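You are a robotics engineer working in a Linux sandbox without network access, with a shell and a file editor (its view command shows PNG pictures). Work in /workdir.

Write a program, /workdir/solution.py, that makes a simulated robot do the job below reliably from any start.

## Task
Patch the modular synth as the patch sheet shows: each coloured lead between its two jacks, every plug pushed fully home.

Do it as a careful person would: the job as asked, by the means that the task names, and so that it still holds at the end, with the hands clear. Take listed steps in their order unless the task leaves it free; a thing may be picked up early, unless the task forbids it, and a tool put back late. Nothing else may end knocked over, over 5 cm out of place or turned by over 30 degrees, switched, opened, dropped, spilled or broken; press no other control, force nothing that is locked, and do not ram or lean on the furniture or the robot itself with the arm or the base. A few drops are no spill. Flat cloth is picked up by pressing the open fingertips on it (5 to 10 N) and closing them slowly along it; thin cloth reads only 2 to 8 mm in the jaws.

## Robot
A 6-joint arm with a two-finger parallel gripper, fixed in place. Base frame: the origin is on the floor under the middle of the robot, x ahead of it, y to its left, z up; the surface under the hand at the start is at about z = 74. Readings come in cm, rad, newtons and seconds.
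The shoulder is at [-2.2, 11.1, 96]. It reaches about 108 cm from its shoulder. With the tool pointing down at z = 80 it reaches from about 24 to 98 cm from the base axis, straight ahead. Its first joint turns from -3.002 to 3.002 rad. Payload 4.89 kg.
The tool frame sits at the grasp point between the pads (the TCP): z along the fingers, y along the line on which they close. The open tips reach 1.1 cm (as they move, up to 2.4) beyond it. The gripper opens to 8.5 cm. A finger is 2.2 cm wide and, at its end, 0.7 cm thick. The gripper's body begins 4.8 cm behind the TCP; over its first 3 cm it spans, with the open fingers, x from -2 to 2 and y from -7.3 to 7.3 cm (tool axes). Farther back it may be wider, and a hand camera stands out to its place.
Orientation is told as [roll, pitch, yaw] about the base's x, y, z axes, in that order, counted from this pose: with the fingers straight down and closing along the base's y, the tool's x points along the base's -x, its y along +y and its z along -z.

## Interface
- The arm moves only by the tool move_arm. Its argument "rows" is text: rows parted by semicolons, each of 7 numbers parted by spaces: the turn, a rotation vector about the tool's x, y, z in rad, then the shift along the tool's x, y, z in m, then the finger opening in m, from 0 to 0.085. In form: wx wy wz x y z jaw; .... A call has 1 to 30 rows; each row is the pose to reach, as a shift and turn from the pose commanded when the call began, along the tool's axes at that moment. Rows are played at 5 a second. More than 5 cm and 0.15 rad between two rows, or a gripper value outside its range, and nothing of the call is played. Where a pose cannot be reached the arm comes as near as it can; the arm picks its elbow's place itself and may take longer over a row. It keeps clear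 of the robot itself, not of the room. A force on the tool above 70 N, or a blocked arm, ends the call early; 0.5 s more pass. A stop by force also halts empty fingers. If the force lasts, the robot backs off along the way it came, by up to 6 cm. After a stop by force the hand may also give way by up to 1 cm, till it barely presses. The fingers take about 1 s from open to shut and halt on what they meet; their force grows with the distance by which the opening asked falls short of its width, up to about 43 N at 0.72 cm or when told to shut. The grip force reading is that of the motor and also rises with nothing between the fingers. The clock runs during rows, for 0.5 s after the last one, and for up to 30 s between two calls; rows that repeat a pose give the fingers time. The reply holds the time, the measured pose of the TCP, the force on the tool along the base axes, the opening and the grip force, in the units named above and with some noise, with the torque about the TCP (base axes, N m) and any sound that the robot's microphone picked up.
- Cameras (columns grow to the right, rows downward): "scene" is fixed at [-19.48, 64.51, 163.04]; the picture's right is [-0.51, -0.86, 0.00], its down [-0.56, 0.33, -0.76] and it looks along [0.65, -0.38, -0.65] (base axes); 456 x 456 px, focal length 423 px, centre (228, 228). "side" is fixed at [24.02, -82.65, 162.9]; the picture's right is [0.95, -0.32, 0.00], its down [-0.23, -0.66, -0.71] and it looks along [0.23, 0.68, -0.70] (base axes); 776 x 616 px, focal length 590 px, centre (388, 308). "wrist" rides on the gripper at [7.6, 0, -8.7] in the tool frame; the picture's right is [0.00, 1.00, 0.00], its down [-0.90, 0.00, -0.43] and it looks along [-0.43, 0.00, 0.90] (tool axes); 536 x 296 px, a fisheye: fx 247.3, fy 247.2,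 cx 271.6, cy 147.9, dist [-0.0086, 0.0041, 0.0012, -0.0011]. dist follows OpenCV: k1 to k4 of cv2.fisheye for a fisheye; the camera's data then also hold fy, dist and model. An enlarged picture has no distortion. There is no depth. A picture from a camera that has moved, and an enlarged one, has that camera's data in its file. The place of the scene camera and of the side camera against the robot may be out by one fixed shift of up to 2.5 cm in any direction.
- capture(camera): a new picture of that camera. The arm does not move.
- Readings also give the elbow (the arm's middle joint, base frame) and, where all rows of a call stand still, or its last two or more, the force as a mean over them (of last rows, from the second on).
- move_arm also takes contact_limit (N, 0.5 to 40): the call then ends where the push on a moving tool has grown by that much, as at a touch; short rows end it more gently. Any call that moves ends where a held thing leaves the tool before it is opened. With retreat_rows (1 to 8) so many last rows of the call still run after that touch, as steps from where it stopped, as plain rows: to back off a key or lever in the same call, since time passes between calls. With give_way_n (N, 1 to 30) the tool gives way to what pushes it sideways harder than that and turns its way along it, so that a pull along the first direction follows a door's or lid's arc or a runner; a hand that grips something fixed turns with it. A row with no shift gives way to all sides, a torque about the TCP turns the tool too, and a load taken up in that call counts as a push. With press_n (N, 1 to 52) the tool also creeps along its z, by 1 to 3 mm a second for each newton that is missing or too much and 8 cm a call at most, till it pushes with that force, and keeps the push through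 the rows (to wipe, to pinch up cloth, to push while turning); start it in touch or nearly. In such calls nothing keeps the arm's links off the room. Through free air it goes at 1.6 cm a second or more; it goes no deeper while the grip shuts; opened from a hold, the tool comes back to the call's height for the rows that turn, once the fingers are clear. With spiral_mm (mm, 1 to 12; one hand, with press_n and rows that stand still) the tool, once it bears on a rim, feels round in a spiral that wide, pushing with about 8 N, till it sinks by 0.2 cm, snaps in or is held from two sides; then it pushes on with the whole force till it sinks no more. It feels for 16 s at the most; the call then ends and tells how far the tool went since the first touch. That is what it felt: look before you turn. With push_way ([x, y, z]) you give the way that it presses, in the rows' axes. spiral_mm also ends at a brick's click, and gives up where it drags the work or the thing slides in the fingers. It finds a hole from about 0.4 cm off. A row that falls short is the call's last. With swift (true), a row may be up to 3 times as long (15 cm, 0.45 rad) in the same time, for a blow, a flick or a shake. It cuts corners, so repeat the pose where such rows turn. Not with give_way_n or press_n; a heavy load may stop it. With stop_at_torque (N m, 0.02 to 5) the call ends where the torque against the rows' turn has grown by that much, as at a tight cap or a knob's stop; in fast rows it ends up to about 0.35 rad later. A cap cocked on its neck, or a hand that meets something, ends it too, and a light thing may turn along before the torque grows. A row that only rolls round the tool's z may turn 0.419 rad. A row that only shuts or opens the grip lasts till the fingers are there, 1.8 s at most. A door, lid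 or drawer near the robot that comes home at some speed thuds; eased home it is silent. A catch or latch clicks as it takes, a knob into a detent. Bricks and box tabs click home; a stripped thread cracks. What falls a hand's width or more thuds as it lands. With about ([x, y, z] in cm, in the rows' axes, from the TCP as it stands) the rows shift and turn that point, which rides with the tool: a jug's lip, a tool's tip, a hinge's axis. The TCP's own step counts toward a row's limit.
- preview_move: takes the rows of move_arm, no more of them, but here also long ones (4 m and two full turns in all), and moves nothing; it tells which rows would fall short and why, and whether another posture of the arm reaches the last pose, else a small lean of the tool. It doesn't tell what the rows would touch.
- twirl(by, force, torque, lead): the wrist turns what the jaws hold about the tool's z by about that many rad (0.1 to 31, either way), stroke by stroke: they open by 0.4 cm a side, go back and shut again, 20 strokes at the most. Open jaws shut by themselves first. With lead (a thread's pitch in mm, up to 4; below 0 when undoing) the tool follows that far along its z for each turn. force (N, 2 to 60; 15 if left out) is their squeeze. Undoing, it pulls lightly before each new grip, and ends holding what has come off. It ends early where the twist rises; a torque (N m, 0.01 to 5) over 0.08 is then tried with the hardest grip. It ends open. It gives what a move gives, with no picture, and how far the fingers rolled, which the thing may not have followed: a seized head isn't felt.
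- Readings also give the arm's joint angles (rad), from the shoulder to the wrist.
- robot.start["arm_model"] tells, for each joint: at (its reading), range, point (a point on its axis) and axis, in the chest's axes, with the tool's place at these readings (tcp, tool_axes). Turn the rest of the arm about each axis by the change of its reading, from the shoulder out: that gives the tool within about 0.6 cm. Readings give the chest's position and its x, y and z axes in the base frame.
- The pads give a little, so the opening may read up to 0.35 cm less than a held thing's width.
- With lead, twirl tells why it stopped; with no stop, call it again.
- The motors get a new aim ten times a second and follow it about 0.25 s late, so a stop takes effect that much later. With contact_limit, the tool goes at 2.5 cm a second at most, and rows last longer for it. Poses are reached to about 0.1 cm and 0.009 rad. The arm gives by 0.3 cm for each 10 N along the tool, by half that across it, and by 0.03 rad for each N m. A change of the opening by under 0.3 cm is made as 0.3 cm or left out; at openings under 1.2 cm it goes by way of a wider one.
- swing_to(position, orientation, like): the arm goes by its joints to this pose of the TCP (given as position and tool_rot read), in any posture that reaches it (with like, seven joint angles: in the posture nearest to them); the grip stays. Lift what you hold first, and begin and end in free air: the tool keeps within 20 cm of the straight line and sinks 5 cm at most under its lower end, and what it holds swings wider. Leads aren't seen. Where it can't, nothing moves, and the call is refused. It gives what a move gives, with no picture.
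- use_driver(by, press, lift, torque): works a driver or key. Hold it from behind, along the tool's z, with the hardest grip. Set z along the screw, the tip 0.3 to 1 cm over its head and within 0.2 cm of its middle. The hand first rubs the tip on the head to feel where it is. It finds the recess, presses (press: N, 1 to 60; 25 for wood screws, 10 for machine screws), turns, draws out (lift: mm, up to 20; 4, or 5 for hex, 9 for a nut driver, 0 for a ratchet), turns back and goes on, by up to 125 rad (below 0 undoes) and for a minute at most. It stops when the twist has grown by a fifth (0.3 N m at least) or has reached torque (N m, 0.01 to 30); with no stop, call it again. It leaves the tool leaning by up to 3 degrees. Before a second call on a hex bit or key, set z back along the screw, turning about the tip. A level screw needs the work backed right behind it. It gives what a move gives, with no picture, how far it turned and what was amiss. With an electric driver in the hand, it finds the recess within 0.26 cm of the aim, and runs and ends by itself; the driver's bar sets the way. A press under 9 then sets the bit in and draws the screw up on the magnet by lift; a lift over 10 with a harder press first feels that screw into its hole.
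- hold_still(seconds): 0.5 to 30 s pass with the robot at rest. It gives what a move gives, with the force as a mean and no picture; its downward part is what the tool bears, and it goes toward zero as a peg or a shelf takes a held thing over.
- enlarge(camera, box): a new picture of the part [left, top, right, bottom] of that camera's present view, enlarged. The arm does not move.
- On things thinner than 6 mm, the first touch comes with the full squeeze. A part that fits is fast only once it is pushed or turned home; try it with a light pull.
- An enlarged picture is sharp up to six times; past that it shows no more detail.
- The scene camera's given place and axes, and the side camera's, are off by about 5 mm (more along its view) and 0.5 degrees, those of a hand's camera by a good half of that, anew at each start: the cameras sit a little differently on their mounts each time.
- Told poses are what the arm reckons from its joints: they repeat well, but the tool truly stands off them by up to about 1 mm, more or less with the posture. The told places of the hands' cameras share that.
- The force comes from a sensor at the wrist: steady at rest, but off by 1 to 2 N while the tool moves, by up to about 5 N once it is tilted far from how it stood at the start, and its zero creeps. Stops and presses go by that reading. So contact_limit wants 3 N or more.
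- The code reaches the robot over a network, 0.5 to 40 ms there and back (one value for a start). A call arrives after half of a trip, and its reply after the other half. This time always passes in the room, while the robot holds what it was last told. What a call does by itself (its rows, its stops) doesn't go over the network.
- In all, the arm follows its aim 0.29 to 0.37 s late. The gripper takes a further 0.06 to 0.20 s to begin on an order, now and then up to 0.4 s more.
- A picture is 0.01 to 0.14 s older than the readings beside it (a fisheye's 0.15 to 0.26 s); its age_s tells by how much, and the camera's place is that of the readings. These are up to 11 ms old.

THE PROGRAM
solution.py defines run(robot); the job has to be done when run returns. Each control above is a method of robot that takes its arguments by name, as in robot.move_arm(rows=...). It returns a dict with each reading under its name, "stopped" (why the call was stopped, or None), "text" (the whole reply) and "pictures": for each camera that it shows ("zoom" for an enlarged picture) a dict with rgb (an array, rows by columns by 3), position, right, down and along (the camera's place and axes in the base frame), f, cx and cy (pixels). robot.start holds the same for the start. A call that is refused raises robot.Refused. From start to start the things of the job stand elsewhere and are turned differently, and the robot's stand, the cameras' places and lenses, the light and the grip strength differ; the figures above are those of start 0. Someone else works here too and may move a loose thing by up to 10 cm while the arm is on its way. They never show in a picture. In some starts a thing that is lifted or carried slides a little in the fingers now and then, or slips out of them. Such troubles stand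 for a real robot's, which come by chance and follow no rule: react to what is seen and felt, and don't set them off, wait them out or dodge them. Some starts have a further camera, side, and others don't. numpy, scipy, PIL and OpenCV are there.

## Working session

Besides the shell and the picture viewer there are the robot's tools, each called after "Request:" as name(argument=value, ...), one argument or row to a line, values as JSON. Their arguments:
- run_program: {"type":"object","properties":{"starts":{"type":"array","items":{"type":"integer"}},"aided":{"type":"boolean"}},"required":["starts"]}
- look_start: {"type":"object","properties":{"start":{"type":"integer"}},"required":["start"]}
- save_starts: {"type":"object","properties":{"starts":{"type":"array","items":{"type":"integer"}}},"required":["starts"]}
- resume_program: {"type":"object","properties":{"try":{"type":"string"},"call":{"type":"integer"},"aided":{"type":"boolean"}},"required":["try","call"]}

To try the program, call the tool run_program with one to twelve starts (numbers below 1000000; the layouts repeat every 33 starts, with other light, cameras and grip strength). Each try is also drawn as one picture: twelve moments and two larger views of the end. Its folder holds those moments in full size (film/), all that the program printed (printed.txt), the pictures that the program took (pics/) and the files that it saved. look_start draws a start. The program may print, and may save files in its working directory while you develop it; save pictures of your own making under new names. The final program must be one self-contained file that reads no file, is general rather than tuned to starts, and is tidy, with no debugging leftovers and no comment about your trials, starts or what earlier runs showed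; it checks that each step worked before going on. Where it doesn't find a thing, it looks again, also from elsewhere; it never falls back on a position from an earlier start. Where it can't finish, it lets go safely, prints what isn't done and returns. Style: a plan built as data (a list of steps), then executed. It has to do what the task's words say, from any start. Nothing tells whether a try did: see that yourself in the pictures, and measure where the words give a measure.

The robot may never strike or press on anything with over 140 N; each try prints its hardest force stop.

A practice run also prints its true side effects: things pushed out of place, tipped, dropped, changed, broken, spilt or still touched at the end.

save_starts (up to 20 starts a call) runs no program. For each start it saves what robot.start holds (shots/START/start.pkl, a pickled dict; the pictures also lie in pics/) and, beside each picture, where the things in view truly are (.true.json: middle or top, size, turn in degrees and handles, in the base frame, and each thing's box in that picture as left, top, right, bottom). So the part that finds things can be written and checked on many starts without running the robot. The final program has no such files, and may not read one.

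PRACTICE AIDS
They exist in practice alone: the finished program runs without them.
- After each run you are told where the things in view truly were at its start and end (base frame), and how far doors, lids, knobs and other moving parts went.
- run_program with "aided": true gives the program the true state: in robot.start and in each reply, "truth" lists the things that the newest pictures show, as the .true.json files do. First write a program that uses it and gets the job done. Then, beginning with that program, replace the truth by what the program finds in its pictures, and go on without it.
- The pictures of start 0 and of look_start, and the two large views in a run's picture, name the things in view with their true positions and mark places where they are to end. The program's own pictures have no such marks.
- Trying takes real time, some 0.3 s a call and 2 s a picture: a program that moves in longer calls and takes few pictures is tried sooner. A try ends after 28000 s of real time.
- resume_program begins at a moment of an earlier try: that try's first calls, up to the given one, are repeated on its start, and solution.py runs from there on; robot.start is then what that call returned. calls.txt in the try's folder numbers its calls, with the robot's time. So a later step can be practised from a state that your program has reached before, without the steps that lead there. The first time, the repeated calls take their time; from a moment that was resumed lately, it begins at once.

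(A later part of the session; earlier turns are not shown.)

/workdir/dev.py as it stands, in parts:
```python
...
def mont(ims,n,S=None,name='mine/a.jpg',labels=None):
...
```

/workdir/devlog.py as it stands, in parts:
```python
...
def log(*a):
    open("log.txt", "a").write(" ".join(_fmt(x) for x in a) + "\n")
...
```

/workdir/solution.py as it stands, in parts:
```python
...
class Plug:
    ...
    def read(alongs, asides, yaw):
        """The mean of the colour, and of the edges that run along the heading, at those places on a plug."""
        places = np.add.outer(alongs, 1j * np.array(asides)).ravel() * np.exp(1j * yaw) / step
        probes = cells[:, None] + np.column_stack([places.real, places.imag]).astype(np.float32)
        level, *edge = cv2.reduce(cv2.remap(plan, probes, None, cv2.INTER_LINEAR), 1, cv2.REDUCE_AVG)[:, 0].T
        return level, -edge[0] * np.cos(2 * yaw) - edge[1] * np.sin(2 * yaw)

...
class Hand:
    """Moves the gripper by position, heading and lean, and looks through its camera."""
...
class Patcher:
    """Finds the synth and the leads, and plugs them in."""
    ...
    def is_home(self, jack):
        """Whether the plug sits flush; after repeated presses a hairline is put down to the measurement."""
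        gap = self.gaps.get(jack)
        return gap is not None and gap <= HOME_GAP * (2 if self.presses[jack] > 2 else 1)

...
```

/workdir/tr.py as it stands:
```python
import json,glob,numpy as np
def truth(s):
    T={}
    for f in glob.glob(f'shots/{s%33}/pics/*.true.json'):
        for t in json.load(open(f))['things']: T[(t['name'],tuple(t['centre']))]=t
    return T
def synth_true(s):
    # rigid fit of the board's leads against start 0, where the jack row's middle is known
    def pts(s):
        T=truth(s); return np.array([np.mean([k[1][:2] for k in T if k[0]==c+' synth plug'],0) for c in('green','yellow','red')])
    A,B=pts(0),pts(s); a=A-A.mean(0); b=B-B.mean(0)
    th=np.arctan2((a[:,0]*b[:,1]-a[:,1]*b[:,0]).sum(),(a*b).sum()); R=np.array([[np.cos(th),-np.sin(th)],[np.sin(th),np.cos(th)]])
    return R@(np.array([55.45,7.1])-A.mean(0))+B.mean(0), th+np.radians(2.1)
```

View /workdir/runs/032_start33010/film.png

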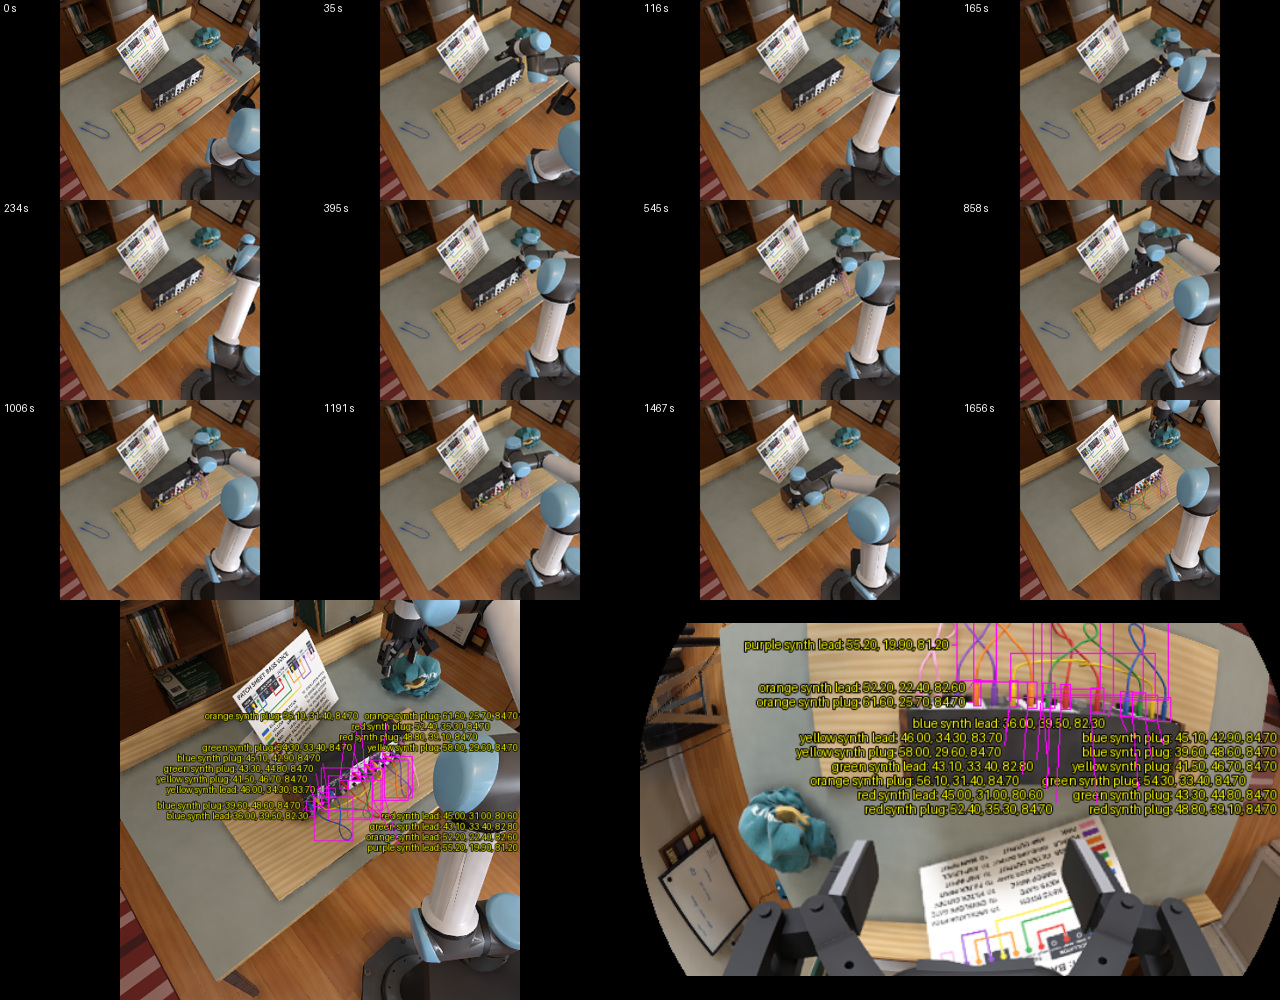

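```bash
cd /workdir && for s in 33010 33007; do echo $s; sed -n 50,175p runs/032_start$s/calls.txt | awk '{printf "%s:%s%s ", $1,$2,substr($4,1,1)}'; echo; ls runs/032_start$s/pics/*.png | xargs -n1 basename | sort -n | head -60 | tr '\n' ' '; echo; done; cat devlog.py; cat fin.py; cat resume.py
```

```text
33010
50:103.9e 51:106.3m 52:106.3e 53:108.7m 54:108.7e 55:115.9m 56:115.9e 57:122.0m 58:122.0e 59:124.3m 60:124.4e 61:128.9m 62:130.4m 63:132.8m 64:132.9e 65:136.1m 66:139.2m 67:140.4m 68:142.3m 69:145.6m 70:151.1m 71:156.3m 72:156.4e 73:156.4e 74:160.3m 75:161.6m 76:162.8m 77:164.1m 78:165.4m 79:166.6m 80:167.9m 81:169.2m 82:170.4m 83:172.3m 84:173.6m 85:175.3m 86:176.6m 87:181.0m 88:185.5m 89:190.0m 90:194.4m 91:198.9m 92:200.2m 93:202.5m 94:204.1m 95:205.6m 96:207.5m 97:207.5e 98:209.4m 99:209.4e 100:212.7m 101:216.0m 102:216.0e 103:221.9m 104:221.9e 105:224.2m 106:224.2e 107:226.8m 108:228.2m 109:230.7m 110:230.8e 111:234.0m 112:236.6m 113:237.9m 114:239.8m 115:257.3m 116:257.3e 117:257.4e 118:261.5m 119:262.8m 120:264.0m 121:265.3m 122:266.8m 123:268.1m 124:269.3m 125:270.6m 126:272.1m 127:273.3m 128:274.6m 129:275.9m 130:277.3m 131:278.6m 132:279.9m 133:281.1m 134:282.6m 135:283.9m 136:285.2m 137:286.4m 138:287.9m 139:289.2m 140:290.4m 141:291.7m 142:293.0m 143:294.2m 144:295.7m 145:297.2m 146:298.5m 147:299.7m 148:301.2m 149:305.5m 150:319.6m 151:321.9m 152:323.4m 153:325.7m 154:327.7m 155:327.8e 156:329.7m 157:329.7e 158:333.8m 159:336.4m 160:336.4e 161:342.5m 162:342.5e 163:344.6m 164:344.7e 165:347.4m 166:348.9m 167:351.4m 168:351.4e 169:354.6m 170:357.4m 171:358.7m 172:360.3m 173:371.9m 174:371.9e 175:372.0e 
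000_scene.png 000_side.png 000_wrist.png 003_wrist.png 006_zoom.png 008_zoom.png 011_zoom.png 013_zoom.png 016_zoom.png 018_zoom.png 021_zoom.png 023_zoom.png 026_zoom.png 030_zoom.png 032_zoom.png 035_zoom.png 038_zoom.png 041_zoom.png 043_zoom.png 046_zoom.png 048_zoom.png 051_zoom.png 053_zoom.png 055_zoom.png 058_zoom.png 060_zoom.png 063_zoom.png 065_zoom.png 067_zoom.png 070_zoom.png 073_zoom.png 075_zoom.png 080_zoom.png 091_zoom.png 092_zoom.png 120_zoom.png 123_zoom.png 126_zoom.png 129_zoom.png 131_zoom.png 135_zoom.png 143_zoom.png 144_zoom.png 186_zoom.png 188_zoom.png 191_zoom.png 194_zoom.png 196_zoom.png 200_zoom.png 207_zoom.png 208_zoom.png 234_zoom.png 236_zoom.png 239_zoom.png 242_zoom.png 244_zoom.png 248_zoom.png 257_zoom.png 258_zoom.png 284_zoom.png 
33007
50:119.5m 51:120.7m 52:122.0m 53:123.2m 54:124.4m 55:125.6m 56:126.8m 57:128.1m 58:129.5m 59:130.7m 60:132.3m 61:133.6m 62:138.0m 63:142.4m 64:146.8m 65:151.2m 66:155.7m 67:156.9m 68:158.3m 69:159.9m 70:161.3m 71:163.2m 72:163.2e 73:165.0m 74:165.1e 75:167.4m 76:170.7m 77:170.7e 78:176.0m 79:176.0e 80:178.2m 81:178.3e 82:180.9m 83:182.3m 84:184.9m 85:185.0e 86:188.2m 87:190.3m 88:191.5m 89:193.3m 90:212.5m 91:212.5e 92:212.6e 93:215.3m 94:216.9m 95:218.6m 96:220.4m 97:220.4e 98:222.5m 99:222.5e 100:226.5m 101:229.8m 102:229.8e 103:235.2m 104:235.3e 105:237.5m 106:237.6e 107:240.7m 108:245.0m 109:247.0m 110:248.6m 111:251.2m 112:252.8m 113:254.1m 114:258.5m 115:262.9m 116:267.3m 117:271.8m 118:276.2m 119:278.9m 120:294.9m 121:297.9m 122:303.9m 123:304.0e 124:304.1e 125:307.9m 126:309.2m 127:310.4m 128:311.6m 129:312.8m 130:314.1m 131:315.3m 132:316.5m 133:318.1m 134:319.4m 135:321.0m 136:322.2m 137:326.6m 138:331.0m 139:335.5m 140:336.7m 141:338.5m 142:340.1m 143:341.6m 144:343.4m 145:343.4e 146:345.5m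 147:345.5e 148:348.1m 149:351.4m 150:351.4e 151:357.1m 152:357.1e 153:359.2m 154:359.2e 155:361.9m 156:363.3m 157:366.0m 158:366.0e 159:369.2m 160:371.6m 161:372.8m 162:374.4m 163:394.0m 164:394.0e 165:394.1e 166:397.9m 167:399.1m 168:400.4m 169:401.6m 170:402.8m 171:404.0m 172:405.2m 173:406.5m 174:407.9m 175:409.1m 
000_scene.png 000_side.png 000_wrist.png 003_wrist.png 006_zoom.png 008_zoom.png 010_zoom.png 013_zoom.png 015_zoom.png 018_zoom.png 020_zoom.png 022_zoom.png 025_zoom.png 029_zoom.png 031_zoom.png 034_zoom.png 037_zoom.png 040_zoom.png 043_zoom.png 045_zoom.png 050_zoom.png 061_zoom.png 062_zoom.png 091_zoom.png 093_zoom.png 097_zoom.png 099_zoom.png 101_zoom.png 106_zoom.png 114_zoom.png 115_zoom.png 120_zoom.png 122_zoom.png 126_zoom.png 128_zoom.png 130_zoom.png 151_zoom.png 152_zoom.png 175_zoom.png 177_zoom.png 181_zoom.png 183_zoom.png 185_zoom.png 189_zoom.png 197_zoom.png 198_zoom.png 221_zoom.png 224_zoom.png 227_zoom.png 229_zoom.png 231_zoom.png 235_zoom.png 244_zoom.png 245_zoom.png 271_zoom.png 273_zoom.png 277_zoom.png 279_zoom.png 281_zoom.png 285_zoom.png 


import pickle
KEPT = []; TRACE = []
def _fmt(x):
    if isinstance(x, (np.ndarray, list, tuple)): return "[" + " ".join(_fmt(v) for v in x) + "]"
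    return f"{x:.2f}" if isinstance(x, (float, np.floating)) else str(x)
def log(*a):
    open("log.txt", "a").write(" ".join(_fmt(x) for x in a) + "\n")
def trace(gap, f): TRACE.append(f"{gap:.2f}:{f[0]:.0f},{f[1]:.1f},{f[2]:.0f}")
def traced():
    t = " ".join(TRACE); TRACE.clear(); return t
def keep(name, views, job):
    p = job.panel
    pics = [dict(v.picture, rgb=cv2.imencode(".png", v.rgb)[1]) for v in views]
    KEPT.append(dict(name=name, pics=pics, panel=p and (p.middle, p.yaw), mount=job.hand.mount, pose=(job.hand.position, job.hand.axes),
                     grip=job.grip and (job.grip.face, job.grip.axis), gaps=dict(job.gaps), places=dict(job.places), jaw=job.hand.jaw))
    log("#", len(KEPT) - 1, name, job.hand.reply["clock"], "call", job.robot.calls)
def snap(name, job, R=50):
    P = job.panel.point(0, 5, 0); v = View(job.robot.start["pictures"]["scene"]); uv = v.project(P)
    r = R * v.focal[0] / np.linalg.norm(P - v.position); h, w = v.rgb.shape[:2]
    box = [int(max(uv[0] - r, 0)), int(max(uv[1] - r, 0)), int(min(uv[0] + r, w)), int(min(uv[1] + r, h))]
    keep(name, [View(job.robot.enlarge(camera="scene", box=box)["pictures"]["zoom"])], job)
def final(job):
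    log("FINAL", *[(j, job.gaps[j]) for j in sorted(job.gaps)])
    keep("end", [job.look_from(job.hand.aim_camera(job.panel.point(0, 5), 36, job.panel.yaw, -0.1), square(job.panel.point(0, 5), 22))], job)
class GiveUp(Exception): pass
TROUBLES = []
def give_up(job):
    TROUBLES.append(1)
    if len(TROUBLES) >= 8 or job.hand.reply["clock"] > 2000: raise GiveUp
class Counted:
    def __init__(self, robot): self.robot, self.calls, self.start, self.Refused = robot, 0, robot.start, robot.Refused
    def __getattr__(self, name):
        def call(**k):
            r = getattr(self.robot, name)(**k); self.calls += 1; return r
        return call
_run = run
def run(robot):
    try: _run(Counted(robot))
    except GiveUp: print('gave up (dev)')
    finally: pickle.dump(KEPT, open("kept.pkl", "wb"))
# builds the stripped solution.py and lints it
import glob,ast,builtins,re,sys
src=''.join(open(f).read() for f in sorted(glob.glob('src/*.py')))
src=''.join(l for l in src.splitlines(True) if not l.rstrip().endswith('# dev'))
open(sys.argv[1] if len(sys.argv)>1 else 'solution.py','w').write(src)
tree=ast.parse(src)
loads={n.id for n in ast.walk(tree) if isinstance(n,ast.Name) and isinstance(n.ctx,ast.Load)}
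attrs={n.attr for n in ast.walk(tree) if isinstance(n,ast.Attribute) and isinstance(n.ctx,ast.Load)}
defined=set(dir(builtins))
for n in ast.walk(tree):
    if isinstance(n,(ast.FunctionDef,ast.ClassDef)):
        defined.add(n.name)
        if n.name not in loads|attrs and not n.name.startswith('__'): print('unused def',n.name)
    if isinstance(n,(ast.Import,ast.ImportFrom)):
        for a in n.names:
            defined.add(a.asname or a.name)
            if (a.asname or a.name) not in loads: print('unused import',a.name)
    if isinstance(n,ast.Name) and isinstance(n.ctx,ast.Store):
        defined.add(n.id)
        if n.id not in loads|attrs and n.id!='_': print('unused name',n.id,n.lineno)
    if isinstance(n,ast.Attribute) and isinstance(n.ctx,ast.Store) and n.attr not in attrs: print('unused attr',n.attr)
    if isinstance(n,ast.arg): defined.add(n.arg)
    if isinstance(n,ast.ExceptHandler) and n.name: defined.add(n.name)
    if isinstance(n,ast.FunctionDef):
        L={x.id for x in ast.walk(n) if isinstance(x,ast.Name) and isinstance(x.ctx,ast.Load)}
        for x in ast.walk(n):
            if isinstance(x,ast.Name) and isinstance(x.ctx,ast.Store) and x.id not in L and x.id!='_': print('unused local',n.name,x.id)
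        for a in n.args.args:
            if a.arg not in L and a.arg!='self': print('unused arg',n.name,a.arg)
print('undefined',loads-defined)
print(len(src.splitlines()),'lines; long:',[(i+1,len(l)) for i,l in enumerate(src.splitlines()) if len(l)>120])
# python3 resume.py RUN KEPTINDEX bodyfile : builds solution.py that restores the state and runs the body
exec(open('dev.py').read())
import base64,zlib,os
run_,i=sys.argv[1],int(sys.argv[2]); cache=f'mine/state_{run_}_{i}.pkl'
if not os.path.exists(cache):
    K=kept(run_); r=[k for k in K if k['name']=='ref'][-1]; k=K[i]
    s=int(run_.split('start')[1]); f=sorted(glob.glob(f'runs/{run_}/pics/*_wrist.json'))[0]; lens=json.load(open(f))
    sc=glob.glob(f'runs/{run_}/pics/000_scene.json') or glob.glob(f'shots/{s}/pics/*scene.json'); sc=json.load(open(sc[0]))
    st=dict(panel=(k['panel'][0].tolist(),float(k['panel'][1])),mount=k['mount'].tolist(),image=PanelPrint(r['V'],r['P']).image.astype(np.float16).tolist(),lens=lens,scene=sc,
      gaps={a:(None if b is None else float(b)) for a,b in k.get('gaps',{}).items()},places={a:[float(x) for x in b] for a,b in k.get('places',{}).items()},jaw=k.get('jaw',8.5),grip=k['grip'] and [g.tolist() for g in k['grip']])
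    pickle.dump(st,open(cache,'wb'))
st=pickle.load(open(cache,'rb'))
code=''.join(open(f).read() for f in sorted(glob.glob('src/*.py')))+open('devlog.py').read()
code+=f'''
import base64,zlib
STATE=pickle.loads(zlib.decompress(base64.b64decode({base64.b64encode(zlib.compress(pickle.dumps(st)))!r})))
def _run(robot):
    st=STATE; robot.start=dict(robot.start); robot.start['pictures']=dict(wrist=robot.capture(camera='wrist')['pictures']['wrist'],scene=robot.capture(camera='scene')['pictures']['scene'])
    job=Patcher(robot); hand=job.hand; job.panel=Panel(*st['panel']); hand.mount=np.array(st['mount']); hand.jaw=st['jaw']
    hand.lean=np.arcsin(np.clip(-hand.axes[2,0],-1,1))
    job.lettering=PanelPrint.__new__(PanelPrint); job.lettering.image=np.array(st['image'],np.float32); job.gaps=st['gaps']; job.places=st['places']; job.grip=st['grip'] and Plug(*st['grip'])
    job.patches={{'blue': [0, 3], 'yellow': [1, 10], 'green': [2, 8], 'red': [5, 7], 'orange': [9, 12], 'purple': [11, 13], 'pink': [14, 15]}}
    body(job,hand)
'''+open(sys.argv[3]).read()
open('solution.py','w').write(code)
```

```bash
cd /workdir && cp solution.py final_v1.py && cat > pv.py <<'EOF'
import sys
exec(open('dev.py').read())
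ims=[];L=[]
for a in sys.argv[2:]:
    r,ix=a.split(':')
    for i in ix.split(','):
        f=glob.glob(f'runs/{r}/pics/{int(i):03d}_*.png')[0]
        ims.append(cv2.imread(f)[:,:,::-1]); L.append(f'{r[-5:]} {i}')
mont(ims,int(sys.argv[1]),labels=L)
EOF
python3 pv.py 4 032_start33010:129,131,135,144,194,196,200,208 032_start33007:99,101,106,115,120,126,128,130
```

```text
(no output)
```

View /workdir/mine/a.jpg

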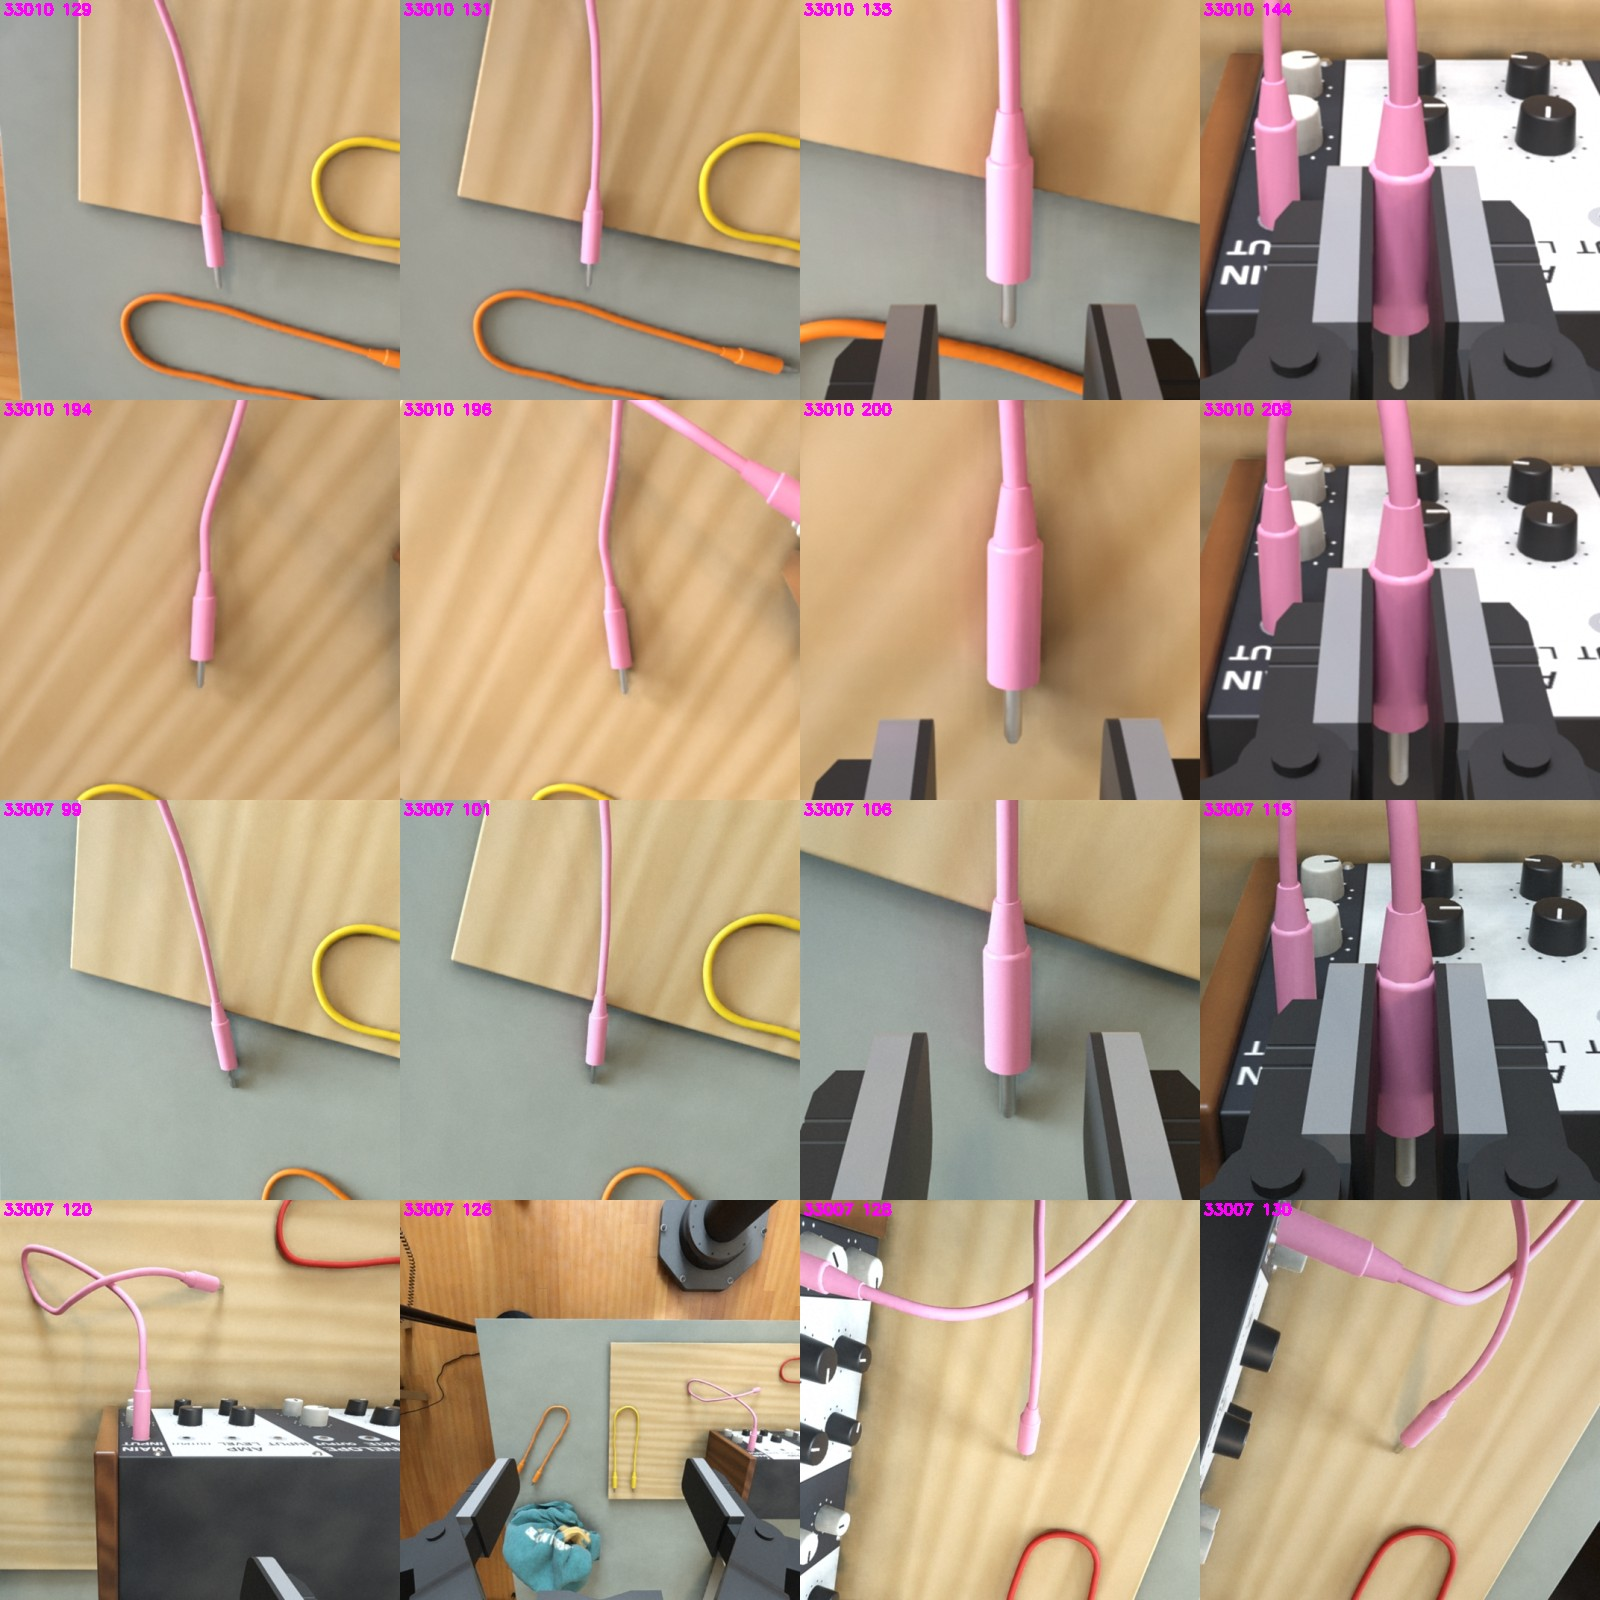

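```bash
cd /workdir && grep -n "# dev" src/*.py | cut -c1-230; cat > mkshort.sh <<'EOF'
# dev build that ends after the pink lead
cat src/*.py devlog.py > solution.py
cat >> solution.py <<'EOP'
_connect = Patcher.connect
def _short(self, colour, jack, mate):
    if self.is_home(14) and self.is_home(15): raise GiveUp
    return _connect(self, colour, jack, mate)
Patcher.connect = _short
_send = Hand.send
def _logged(self, rows, **o):
    s = _send(self, rows, **o); log("   .", self.robot.calls, len(rows), o, self.position, self.force, self.width, s or ""); return s
Hand.send = _logged
EOP
EOF
sh mkshort.sh
```

```text
src/c_plug.py:225:            plug.m = matches  # dev
src/e_hand.py:55:        if reply["stopped"] and "as was asked" not in reply["stopped"]: log("STOP", self.robot.calls, reply["stopped"][:200], self.position)  # dev
src/e_hand.py:94:                log("SHORT", self.position, position, self.reply["text"][:400])  # dev
src/f_job.py:96:                    keep("row", [view], self)  # dev
src/f_job.py:118:        log("panel", panel.middle, np.degrees(panel.yaw), miss * 10, [len(s[1]) for s in sightings])  # dev
src/f_job.py:123:        log("cast", hand.cast)  # dev
src/f_job.py:125:        keep("ref", [View(s[0]) for s in sightings[1:4]], self)  # dev
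src/f_job.py:132:        log("panel moved", panel and self.panel.local(panel.middle)[:2], panel and np.degrees(panel.yaw - self.panel.yaw))  # dev
src/f_job.py:141:            keep("again", [view], self)  # dev
src/f_job.py:156:                    log(self.patches)  # dev
src/f_job.py:158:                keep("sheet", [view], self)  # dev
src/f_job.py:169:            keep("wide", [view], self)  # dev
src/f_job.py:193:        log("survey", *[(c, scores[c], self.places[c]) for c in self.places])  # dev
src/f_job.py:201:        keep("near" + colour, views, self)  # dev
src/f_job.py:203:        log(colour, *[(self.panel.local(p.middle), np.degrees([wrap(p.yaw - self.panel.yaw), p.rise]), p.m) for p in plugs])  # dev
src/f_job.py:233:            keep("check", views, self)  # dev
src/f_job.py:244:        log("GAP", jack, *[(j, self.gaps[j]) for j in sorted(self.inspected) if abs(j - middle) <= 1 and self.gaps[j] is not None])  # dev
src/f_job.py:273:                log("option", np.degrees(slants[0]), crowding)  # dev
src/f_job.py:296:        log("pinch", bool(hand.reply["stopped"]), hand.position - position, hand.force)  # dev
src/f_job.py:299:        log("eased", hand.position - position, hand.force)  # dev
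src/f_job.py:306:        keep("last" + colour, [view], self)  # dev
src/f_job.py:311:        log("last look", matches, _, here.middle - plug.middle, seen.middle - plug.middle, np.degrees(seen.rise - plug.rise))  # dev
src/f_job.py:321:        log("width", hand.width, self.grip.face, self.grip.axis)  # dev
src/f_job.py:345:        log("rake", np.degrees(lean), touched, hand.position - position)  # dev
src/f_job.py:353:        log("raked", distance, hand.reply["stopped"]); snap("raked", self); give_up(self)  # dev
src/f_job.py:364:        keep("cable" + colour, views, self)  # dev
src/f_job.py:377:        log("haul", panel.local(grasp.position), np.degrees([wrap(grasp.yaw - panel.yaw), grasp.lean]), len(options))  # dev
src/f_job.py:381:        log("cable width", hand.width)  # dev
src/f_job.py:468:        keep("held" + colour, [view], self)  # dev
src/f_job.py:487:        log("slip", change[:2], np.degrees(change[2]), len(rays))  # dev
src/f_job.py:500:        trace(self.held_face()[1], panel.local(panel.middle + hand.force - zero))  # dev
src/f_job.py:509:        keep("pre", [view], self)  # dev
src/f_job.py:523:            log("enter", up, traced())  # dev
src/f_job.py:525:                log("felt", self.aim, self.held_face()[0] - right, self.held_face()[2])  # dev
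src/f_job.py:559:        log("press", jack, traced())  # dev
src/f_job.py:575:        log("unplug", jack, traced())  # dev
src/f_job.py:625:                log("TROUBLE", colour, jack, trouble); snap("trouble", self); give_up(self)  # dev
src/f_job.py:680:            log("FAILED", step.name, trouble)  # dev
src/f_job.py:698:        final(patcher)  # dev
```

Request:
run_program(
  starts=[33010,33007],
)

```text
start 33010: the program ran to its end; ended at 357 s after 163 calls; force stops 0; side effects: none; picture: runs/033_start33010/film.png
truly, at the start (base frame, cm): blue synth lead middle [20.7, 81.2, 74.2]; blue synth plug middle [21.7, 91.7, 74.5], turned 117.0 degrees; blue synth plug middle [25.7, 90.5, 74.5], turned 73.0 degrees; yellow synth lead middle [82.2, 7.3, 75.1]; yellow synth plug middle [88.2, 16.0, 75.4], turned -1.0 degrees; yellow synth plug middle [91.1, 12.9, 75.4], turned -34.0 degrees; green synth lead middle [27.7, 64.5, 75.1]; green synth plug middle [33.7, 73.1, 75.4], turned 125.0 degrees; green synth plug middle [36.6, 70.1, 75.4], turned -15.0 degrees; red synth lead middle [46.7, 23.9, 75.1]; red synth plug middle [38.1, 30.0, 75.4], turned -155.0 degrees; red synth plug middle [41.1, 32.9, 75.4], turned -149.0 degrees; orange synth lead middle [82.7, -7.1, 74.2]; orange synth plug middle [89.3, 1.0, 74.5], turned -9.0 degrees; orange synth plug middle [91.9, -2.2, 74.5], turned -38.0 degrees; purple synth lead middle [25.0, 46.8, 75.1]
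truly, at the end (base frame, cm): blue synth lead middle [20.7, 81.2, 74.2]; blue synth plug middle [21.7, 91.7, 74.5], turned 117.0 degrees; blue synth plug middle [25.7, 90.5, 74.5], turned 73.0 degrees; yellow synth lead middle [82.3, 7.4, 75.1]; yellow synth plug middle [88.3, 16.0, 75.4], turned 73.0 degrees; yellow synth plug middle [91.2, 13.0, 75.4], turned -4.0 degrees; green synth lead middle [27.7, 64.6, 75.1]; green synth plug middle [33.8, 73.2, 75.4], turned 118.0 degrees; green synth plug middle [36.7, 70.1, 75.4], turned 52.0 degrees; red synth lead middle [46.8, 23.9, 75.1]; red synth plug middle [38.2, 30.0, 75.4], turned 68.0 degrees; red synth plug middle [41.3, 32.9, 75.4], turned 76.0 degrees; orange synth lead middle [82.7, -7.1, 74.2]; orange synth plug middle [89.3, 1.0, 74.5], turned -9.0 degrees; orange synth plug middle [91.9, -2.2, 74.5], turned -38.0 degrees; purple synth lead middle [25.0, 46.8, 75.1]
gave up (dev)

start 33007: the program ran to its end; ended at 257 s after 115 calls; force stops 0; side effects: none; picture: runs/033_start33007/film.png
truly, at the start (base frame, cm): blue synth lead middle [6.1, 80.2, 74.2]; blue synth plug middle [13.0, 88.1, 74.5], turned 81.0 degrees; blue synth plug middle [15.6, 84.8, 74.5], turned 38.0 degrees; yellow synth lead middle [78.2, 18.1, 75.1]; yellow synth plug middle [84.0, 26.8, 75.4], turned 1.0 degrees; yellow synth plug middle [86.9, 23.9, 75.4], turned -32.0 degrees; green synth lead middle [22.2, 73.9, 75.1]; green synth plug middle [28.1, 82.7, 75.4], turned 126.0 degrees; green synth plug middle [31.1, 79.7, 75.4], turned -13.0 degrees; red synth lead middle [42.3, 33.8, 75.1]; red synth plug middle [33.5, 39.6, 75.4], turned -153.0 degrees; red synth plug middle [36.4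, 42.6, 75.4], turned -148.0 degrees; orange synth lead middle [89.5, 6.1, 74.2]; orange synth plug middle [98.8, 11.0, 74.5], turned -33.0 degrees; orange synth plug middle [100.0, 6.9, 74.5], turned -62.0 degrees; purple synth lead middle [20.0, 56.1, 75.1]
truly, at the end (base frame, cm): blue synth lead middle [6.1, 80.2, 74.2]; blue synth plug middle [13.0, 88.1, 74.5], turned 81.0 degrees; blue synth plug middle [15.6, 84.8, 74.5], turned 38.0 degrees; yellow synth lead middle [78.2, 18.1, 75.1]; yellow synth plug middle [84.0, 26.9, 75.4], turned -30.0 degrees; yellow synth plug middle [86.9, 23.9, 75.4], turned -25.0 degrees; green synth lead middle [22.3, 73.9, 75.1]; green synth plug middle [28.1, 82.7, 75.4], turned 120.0 degrees; green synth plug middle [31.1, 79.7, 75.4], turned 68.0 degrees; red synth lead middle [42.3, 33.8, 75.1]; red synth plug middle [33.5, 39.7, 75.4], turned 51.0 degrees; red synth plug middle [36.5, 42.6, 75.4], turned 52.0 degrees; orange synth lead middle [89.5, 6.1, 74.2]; orange synth plug middle [98.8, 11.0, 74.5], turned -33.0 degrees; orange synth plug middle [100.0, 6.9, 74.5], turned -62.0 degrees; purple synth lead middle [20.0, 56.1, 75.1]
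gave up (dev)
```

```bash
cd /workdir && cp final_v1.py solution.py; for s in 33010 33007; do echo == $s; awk '/GAP 15/{p=1} p' runs/033_start$s/log.txt | awk '/^pink/{p=1} p' | cut -c1-170 | grep -v "^#" | grep -v -E "^   \. [0-9]+ (3|19) " | head -60; done
```

```text
== 33010
pink [[43.28 10.49 -9.20] [-77.73 0.49] [1.00 1.00]]
option 0.00 0
   . 127 4 {} [76.32 -3.48 98.01] [-0.10 0.10 0.60] 2.16 
   . 128 9 {} [76.37 -3.51 83.57] [0.51 -0.43 1.59] 2.16 
last look [1.00] [0.89 1.00 1.00] [-0.11 0.12 0.12] [0.02 0.01 -0.05] -2.71
   . 130 8 {'contact_limit': 6} [76.36 -3.54 78.37] [0.69 -0.31 1.41] 2.16 
   . 131 10 {'contact_limit': 4} [76.36 -3.49 77.41] [0.20 0.15 3.10] 2.16 stopped in row 10: the force on the tool changed by as much as was asked; the commanded pose no
pinch True [0.00 0.05 -0.10] [0.20 0.15 3.10]
eased [0.02 -0.05 -0.02] [0.84 -0.31 0.75]
width 0.96 [-1.48 0.00 2.10] [-1.00 0.00 0.00]
   . 134 18 {'contact_limit': 8.0} [62.57 19.20 93.90] [0.06 -0.58 0.30] 0.96 
panel moved [-0.01 0.03] 0.28
slip [-0.05 -0.04] -2.10 2
   . 137 11 {'contact_limit': 7} [63.21 19.73 86.80] [0.44 -0.26 0.87] 0.96 
enter 0 1.49:-1,0.0,-1 1.22:0,0.3,-0 1.07:3,1.5,-0 0.88:2,2.2,0 0.62:2,4.0,1
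felt -0.01 -0.03 0.03
width 0.92 [-1.62 0.00 1.93] [-1.00 -0.00 0.00]
press 14 0.64:-1,5.4,2 0.21:-0,2.3,0 0.07:-1,8.6,2 0.01:0,9.7,2 -0.03:1,10.7,2 -0.06:1,11.2,0 -0.16:1,8.7,1 -0.21:2,11.1,0
   . 158 5 {} [64.69 21.21 91.72] [0.10 -0.38 0.66] 1.60 
   . 159 4 {} [64.68 21.23 96.13] [0.03 -0.33 0.95] 1.60 
   . 160 6 {} [70.23 21.09 95.99] [0.34 -0.46 1.31] 8.47 
   . 162 7 {} [64.60 26.75 96.04] [0.14 -0.50 1.17] 8.47 
panel moved [0.11 -0.19] 0.14
GAP 14 [14 0.00] [15 0.00]
== 33007
pink [[44.70 8.84 -9.91] [-72.00 -14.30] [1.00 1.00]]
option 0.00 0
   . 83 4 {} [74.58 6.80 98.05] [0.80 0.60 0.70] 2.23 
   . 84 10 {} [74.44 6.72 82.78] [0.53 0.86 0.62] 2.23 
last look [1.00] [1.00 1.00 1.00] [-0.07 0.02 0.15] [0.00 -0.01 0.01] 0.53
   . 86 8 {'contact_limit': 6} [74.47 6.72 77.69] [0.97 0.12 0.81] 2.23 
   . 87 10 {'contact_limit': 4} [74.51 6.77 77.04] [0.20 0.30 1.60] 2.23 stopped in row 8: the force on the tool changed by as much as was asked; the commanded pose now l
pinch True [0.03 0.00 0.22] [0.20 0.30 1.60]
eased [0.03 0.01 0.30] [0.24 0.03 0.88]
width 0.92 [-1.57 -0.00 2.35] [-1.00 -0.00 0.01]
   . 90 22 {'contact_limit': 8.0} [57.80 29.15 94.14] [1.14 0.56 0.36] 0.92 
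panel moved [0.01 0.01] -0.15
slip [-0.06 -0.00] 0.82 2
   . 93 11 {'contact_limit': 7} [58.20 29.73 87.08] [0.47 0.37 0.53] 0.92 
enter 0 1.50:-0,0.4,-1 1.24:0,0.2,-1 1.09:-0,0.7,-0 0.84:-1,3.1,1 0.61:-1,2.8,1
felt 0.04 0.10 -0.03
width 0.97 [-1.65 0.00 1.89] [-1.00 -0.00 0.00]
press 14 0.53:2,4.9,1 0.18:1,2.6,-0 -0.10:0,3.0,0 -0.19:1,10.5,1
   . 110 5 {} [59.79 31.21 91.65] [0.32 0.23 0.03] 1.61 
   . 111 4 {} [59.79 31.20 95.98] [-0.28 -0.15 0.42] 1.61 
   . 112 6 {} [65.47 31.27 96.04] [0.67 0.70 0.39] 8.51 
   . 114 7 {} [59.76 36.85 96.00] [0.11 0.00 -0.07] 8.51 
panel moved [-0.01 -0.05] 0.22
GAP 14 [14 -0.01] [15 -0.02]
```

```bash
cd /workdir && cat > solution.py <<'EOF'
def run(robot):
    print(robot.start["text"][:700])
EOF
```

```text
(no output)
```

Request:
resume_program(
  try="032_start33010",
  call=114,
)

```text
start 33010: the program ran to its end; ended at 240 s after 0 calls; force stops 0; side effects: ms pink lead a is still touched; picture: runs/034_start33010/film.png
truly, at the start (base frame, cm): blue synth lead middle [20.7, 81.2, 74.2]; blue synth plug middle [21.7, 91.7, 74.5], turned 117.0 degrees; blue synth plug middle [25.7, 90.5, 74.5], turned 73.0 degrees; yellow synth lead middle [82.2, 7.3, 75.1]; yellow synth plug middle [88.2, 16.0, 75.4], turned -1.0 degrees; yellow synth plug middle [91.1, 12.9, 75.4], turned -34.0 degrees; green synth lead middle [27.7, 64.5, 75.1]; green synth plug middle [33.7, 73.1, 75.4], turned 125.0 degrees; green synth plug middle [36.6, 70.1, 75.4], turned -15.0 degrees; red synth lead middle [46.7, 23.9, 75.1]; red synth plug middle [38.1, 30.0, 75.4], turned -155.0 degrees; red synth plug middle [41.1, 32.9, 75.4], turned -149.0 degrees; orange synth lead middle [82.7, -7.1, 74.2]; orange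 synth plug middle [89.3, 1.0, 74.5], turned -9.0 degrees; orange synth plug middle [91.9, -2.2, 74.5], turned -38.0 degrees; purple synth lead middle [25.0, 46.8, 75.1]
truly, at the end (base frame, cm): blue synth lead middle [20.7, 81.2, 74.2]; blue synth plug middle [21.7, 91.7, 74.5], turned 117.0 degrees; blue synth plug middle [25.7, 90.5, 74.5], turned 73.0 degrees; yellow synth lead middle [82.2, 7.3, 75.1]; yellow synth plug middle [88.2, 16.0, 75.4], turned 54.0 degrees; yellow synth plug middle [91.1, 12.9, 75.4], turned -19.0 degrees; green synth lead middle [27.7, 64.5, 75.1]; green synth plug middle [33.7, 73.2, 75.4], turned 120.0 degrees; green synth plug middle [36.6, 70.1, 75.4], turned 38.0 degrees; red synth lead middle [46.7, 23.9, 75.1]; red synth plug middle [38.1, 30.0, 75.4], turned 80.0 degrees; red synth plug middle [41.2, 32.9, 75.4], turned 102.0 degrees; orange synth lead middle [82.7, -7.1, 74.2]; orange synth plug middle [89.3, 1.0, 74.5], turned -9.0 degrees; orange synth plug middle [91.9, -2.2, 74.5], turned -38.0 degrees; purple synth lead middle [25.0, 46.8, 75.1]
clock: 239.8
position: [76.43, -3.47, 77.49]
tool_rot: [0.0, 0.044, -0.581]
wrist_force: [0.2, 0.0, 0.6]
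mean force: [0.01, -0.03, 0.43]
ft_torque: [-0.01, 0.02, 0.01]
grip_width: 0.92
grip_force: 43.7
joint angles: [-0.246, 0.77, 0.0, 1.477, 2.204, 1.555, 0.335]
elbow: [34.8, -6.5, 126.5]
joints allow a turn about the tool's z of: [2.618, -3.316]
chest position: [0.0, -0.01, 96.01]
chest axes: [[1.0, 0.0, 0.0], [0.0, 1.0, 0.0], [0.0, 0.0, 1.0]]
```

Request:
resume_program(
  try="032_start33010",
  call=172,
)

```text
start 33010: the program ran to its end; ended at 362 s after 0 calls; force stops 0; side effects: ms pink lead a is still touched; picture: runs/035_start33010/film.png
truly, at the start (base frame, cm): blue synth lead middle [20.7, 81.2, 74.2]; blue synth plug middle [21.7, 91.7, 74.5], turned 117.0 degrees; blue synth plug middle [25.7, 90.5, 74.5], turned 73.0 degrees; yellow synth lead middle [82.2, 7.3, 75.1]; yellow synth plug middle [88.2, 16.0, 75.4], turned -1.0 degrees; yellow synth plug middle [91.1, 12.9, 75.4], turned -34.0 degrees; green synth lead middle [27.7, 64.5, 75.1]; green synth plug middle [33.7, 73.1, 75.4], turned 125.0 degrees; green synth plug middle [36.6, 70.1, 75.4], turned -15.0 degrees; red synth lead middle [46.7, 23.9, 75.1]; red synth plug middle [38.1, 30.0, 75.4], turned -155.0 degrees; red synth plug middle [41.1, 32.9, 75.4], turned -149.0 degrees; orange synth lead middle [82.7, -7.1, 74.2]; orange synth plug middle [89.3, 1.0, 74.5], turned -9.0 degrees; orange synth plug middle [91.9, -2.2, 74.5], turned -38.0 degrees; purple synth lead middle [25.0, 46.8, 75.1]
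truly, at the end (base frame, cm): blue synth lead middle [20.7, 81.2, 74.2]; blue synth plug middle [21.7, 91.7, 74.5], turned 117.0 degrees; blue synth plug middle [25.7, 90.5, 74.5], turned 73.0 degrees; yellow synth lead middle [82.2, 7.3, 75.1]; yellow synth plug middle [88.2, 16.0, 75.4], turned -13.0 degrees; yellow synth plug middle [91.1, 12.9, 75.4], turned -25.0 degrees; green synth lead middle [27.7, 64.5, 75.1]; green synth plug middle [33.7, 73.2, 75.4], turned 118.0 degrees; green synth plug middle [36.6, 70.1, 75.4], turned 22.0 degrees; red synth lead middle [46.7, 23.9, 75.1]; red synth plug middle [38.1, 30.0, 75.4], turned 126.0 degrees; red synth plug middle [41.2, 32.9, 75.4], turned -165.0 degrees; orange synth lead middle [82.7, -7.1, 74.2]; orange synth plug middle [89.3, 1.0, 74.5], turned -9.0 degrees; orange synth plug middle [91.9, -2.2, 74.5], turned -38.0 degrees; purple synth lead middle [25.0, 46.8, 75.1]
clock: 361.8
position: [69.85, 10.37, 77.52]
tool_rot: [-0.003, 0.019, -0.217]
wrist_force: [0.2, -0.1, 1.0]
mean force: [0.5, 0.12, 0.98]
ft_torque: [0.03, 0.01, 0.0]
grip_width: 0.96
grip_force: 43.7
joint angles: [-0.047, 0.66, 0.0, 1.696, 2.337, 1.571, 0.169]
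elbow: [32.0, -0.5, 129.6]
joints allow a turn about the tool's z of: [2.793, -3.142]
chest position: [0.0, -0.01, 96.01]
chest axes: [[1.0, 0.0, 0.0], [0.0, 1.0, 0.0], [0.0, 0.0, 1.0]]
```

```bash
cd /workdir && cp final_v1.py solution.py
```

```text
(no output)
```

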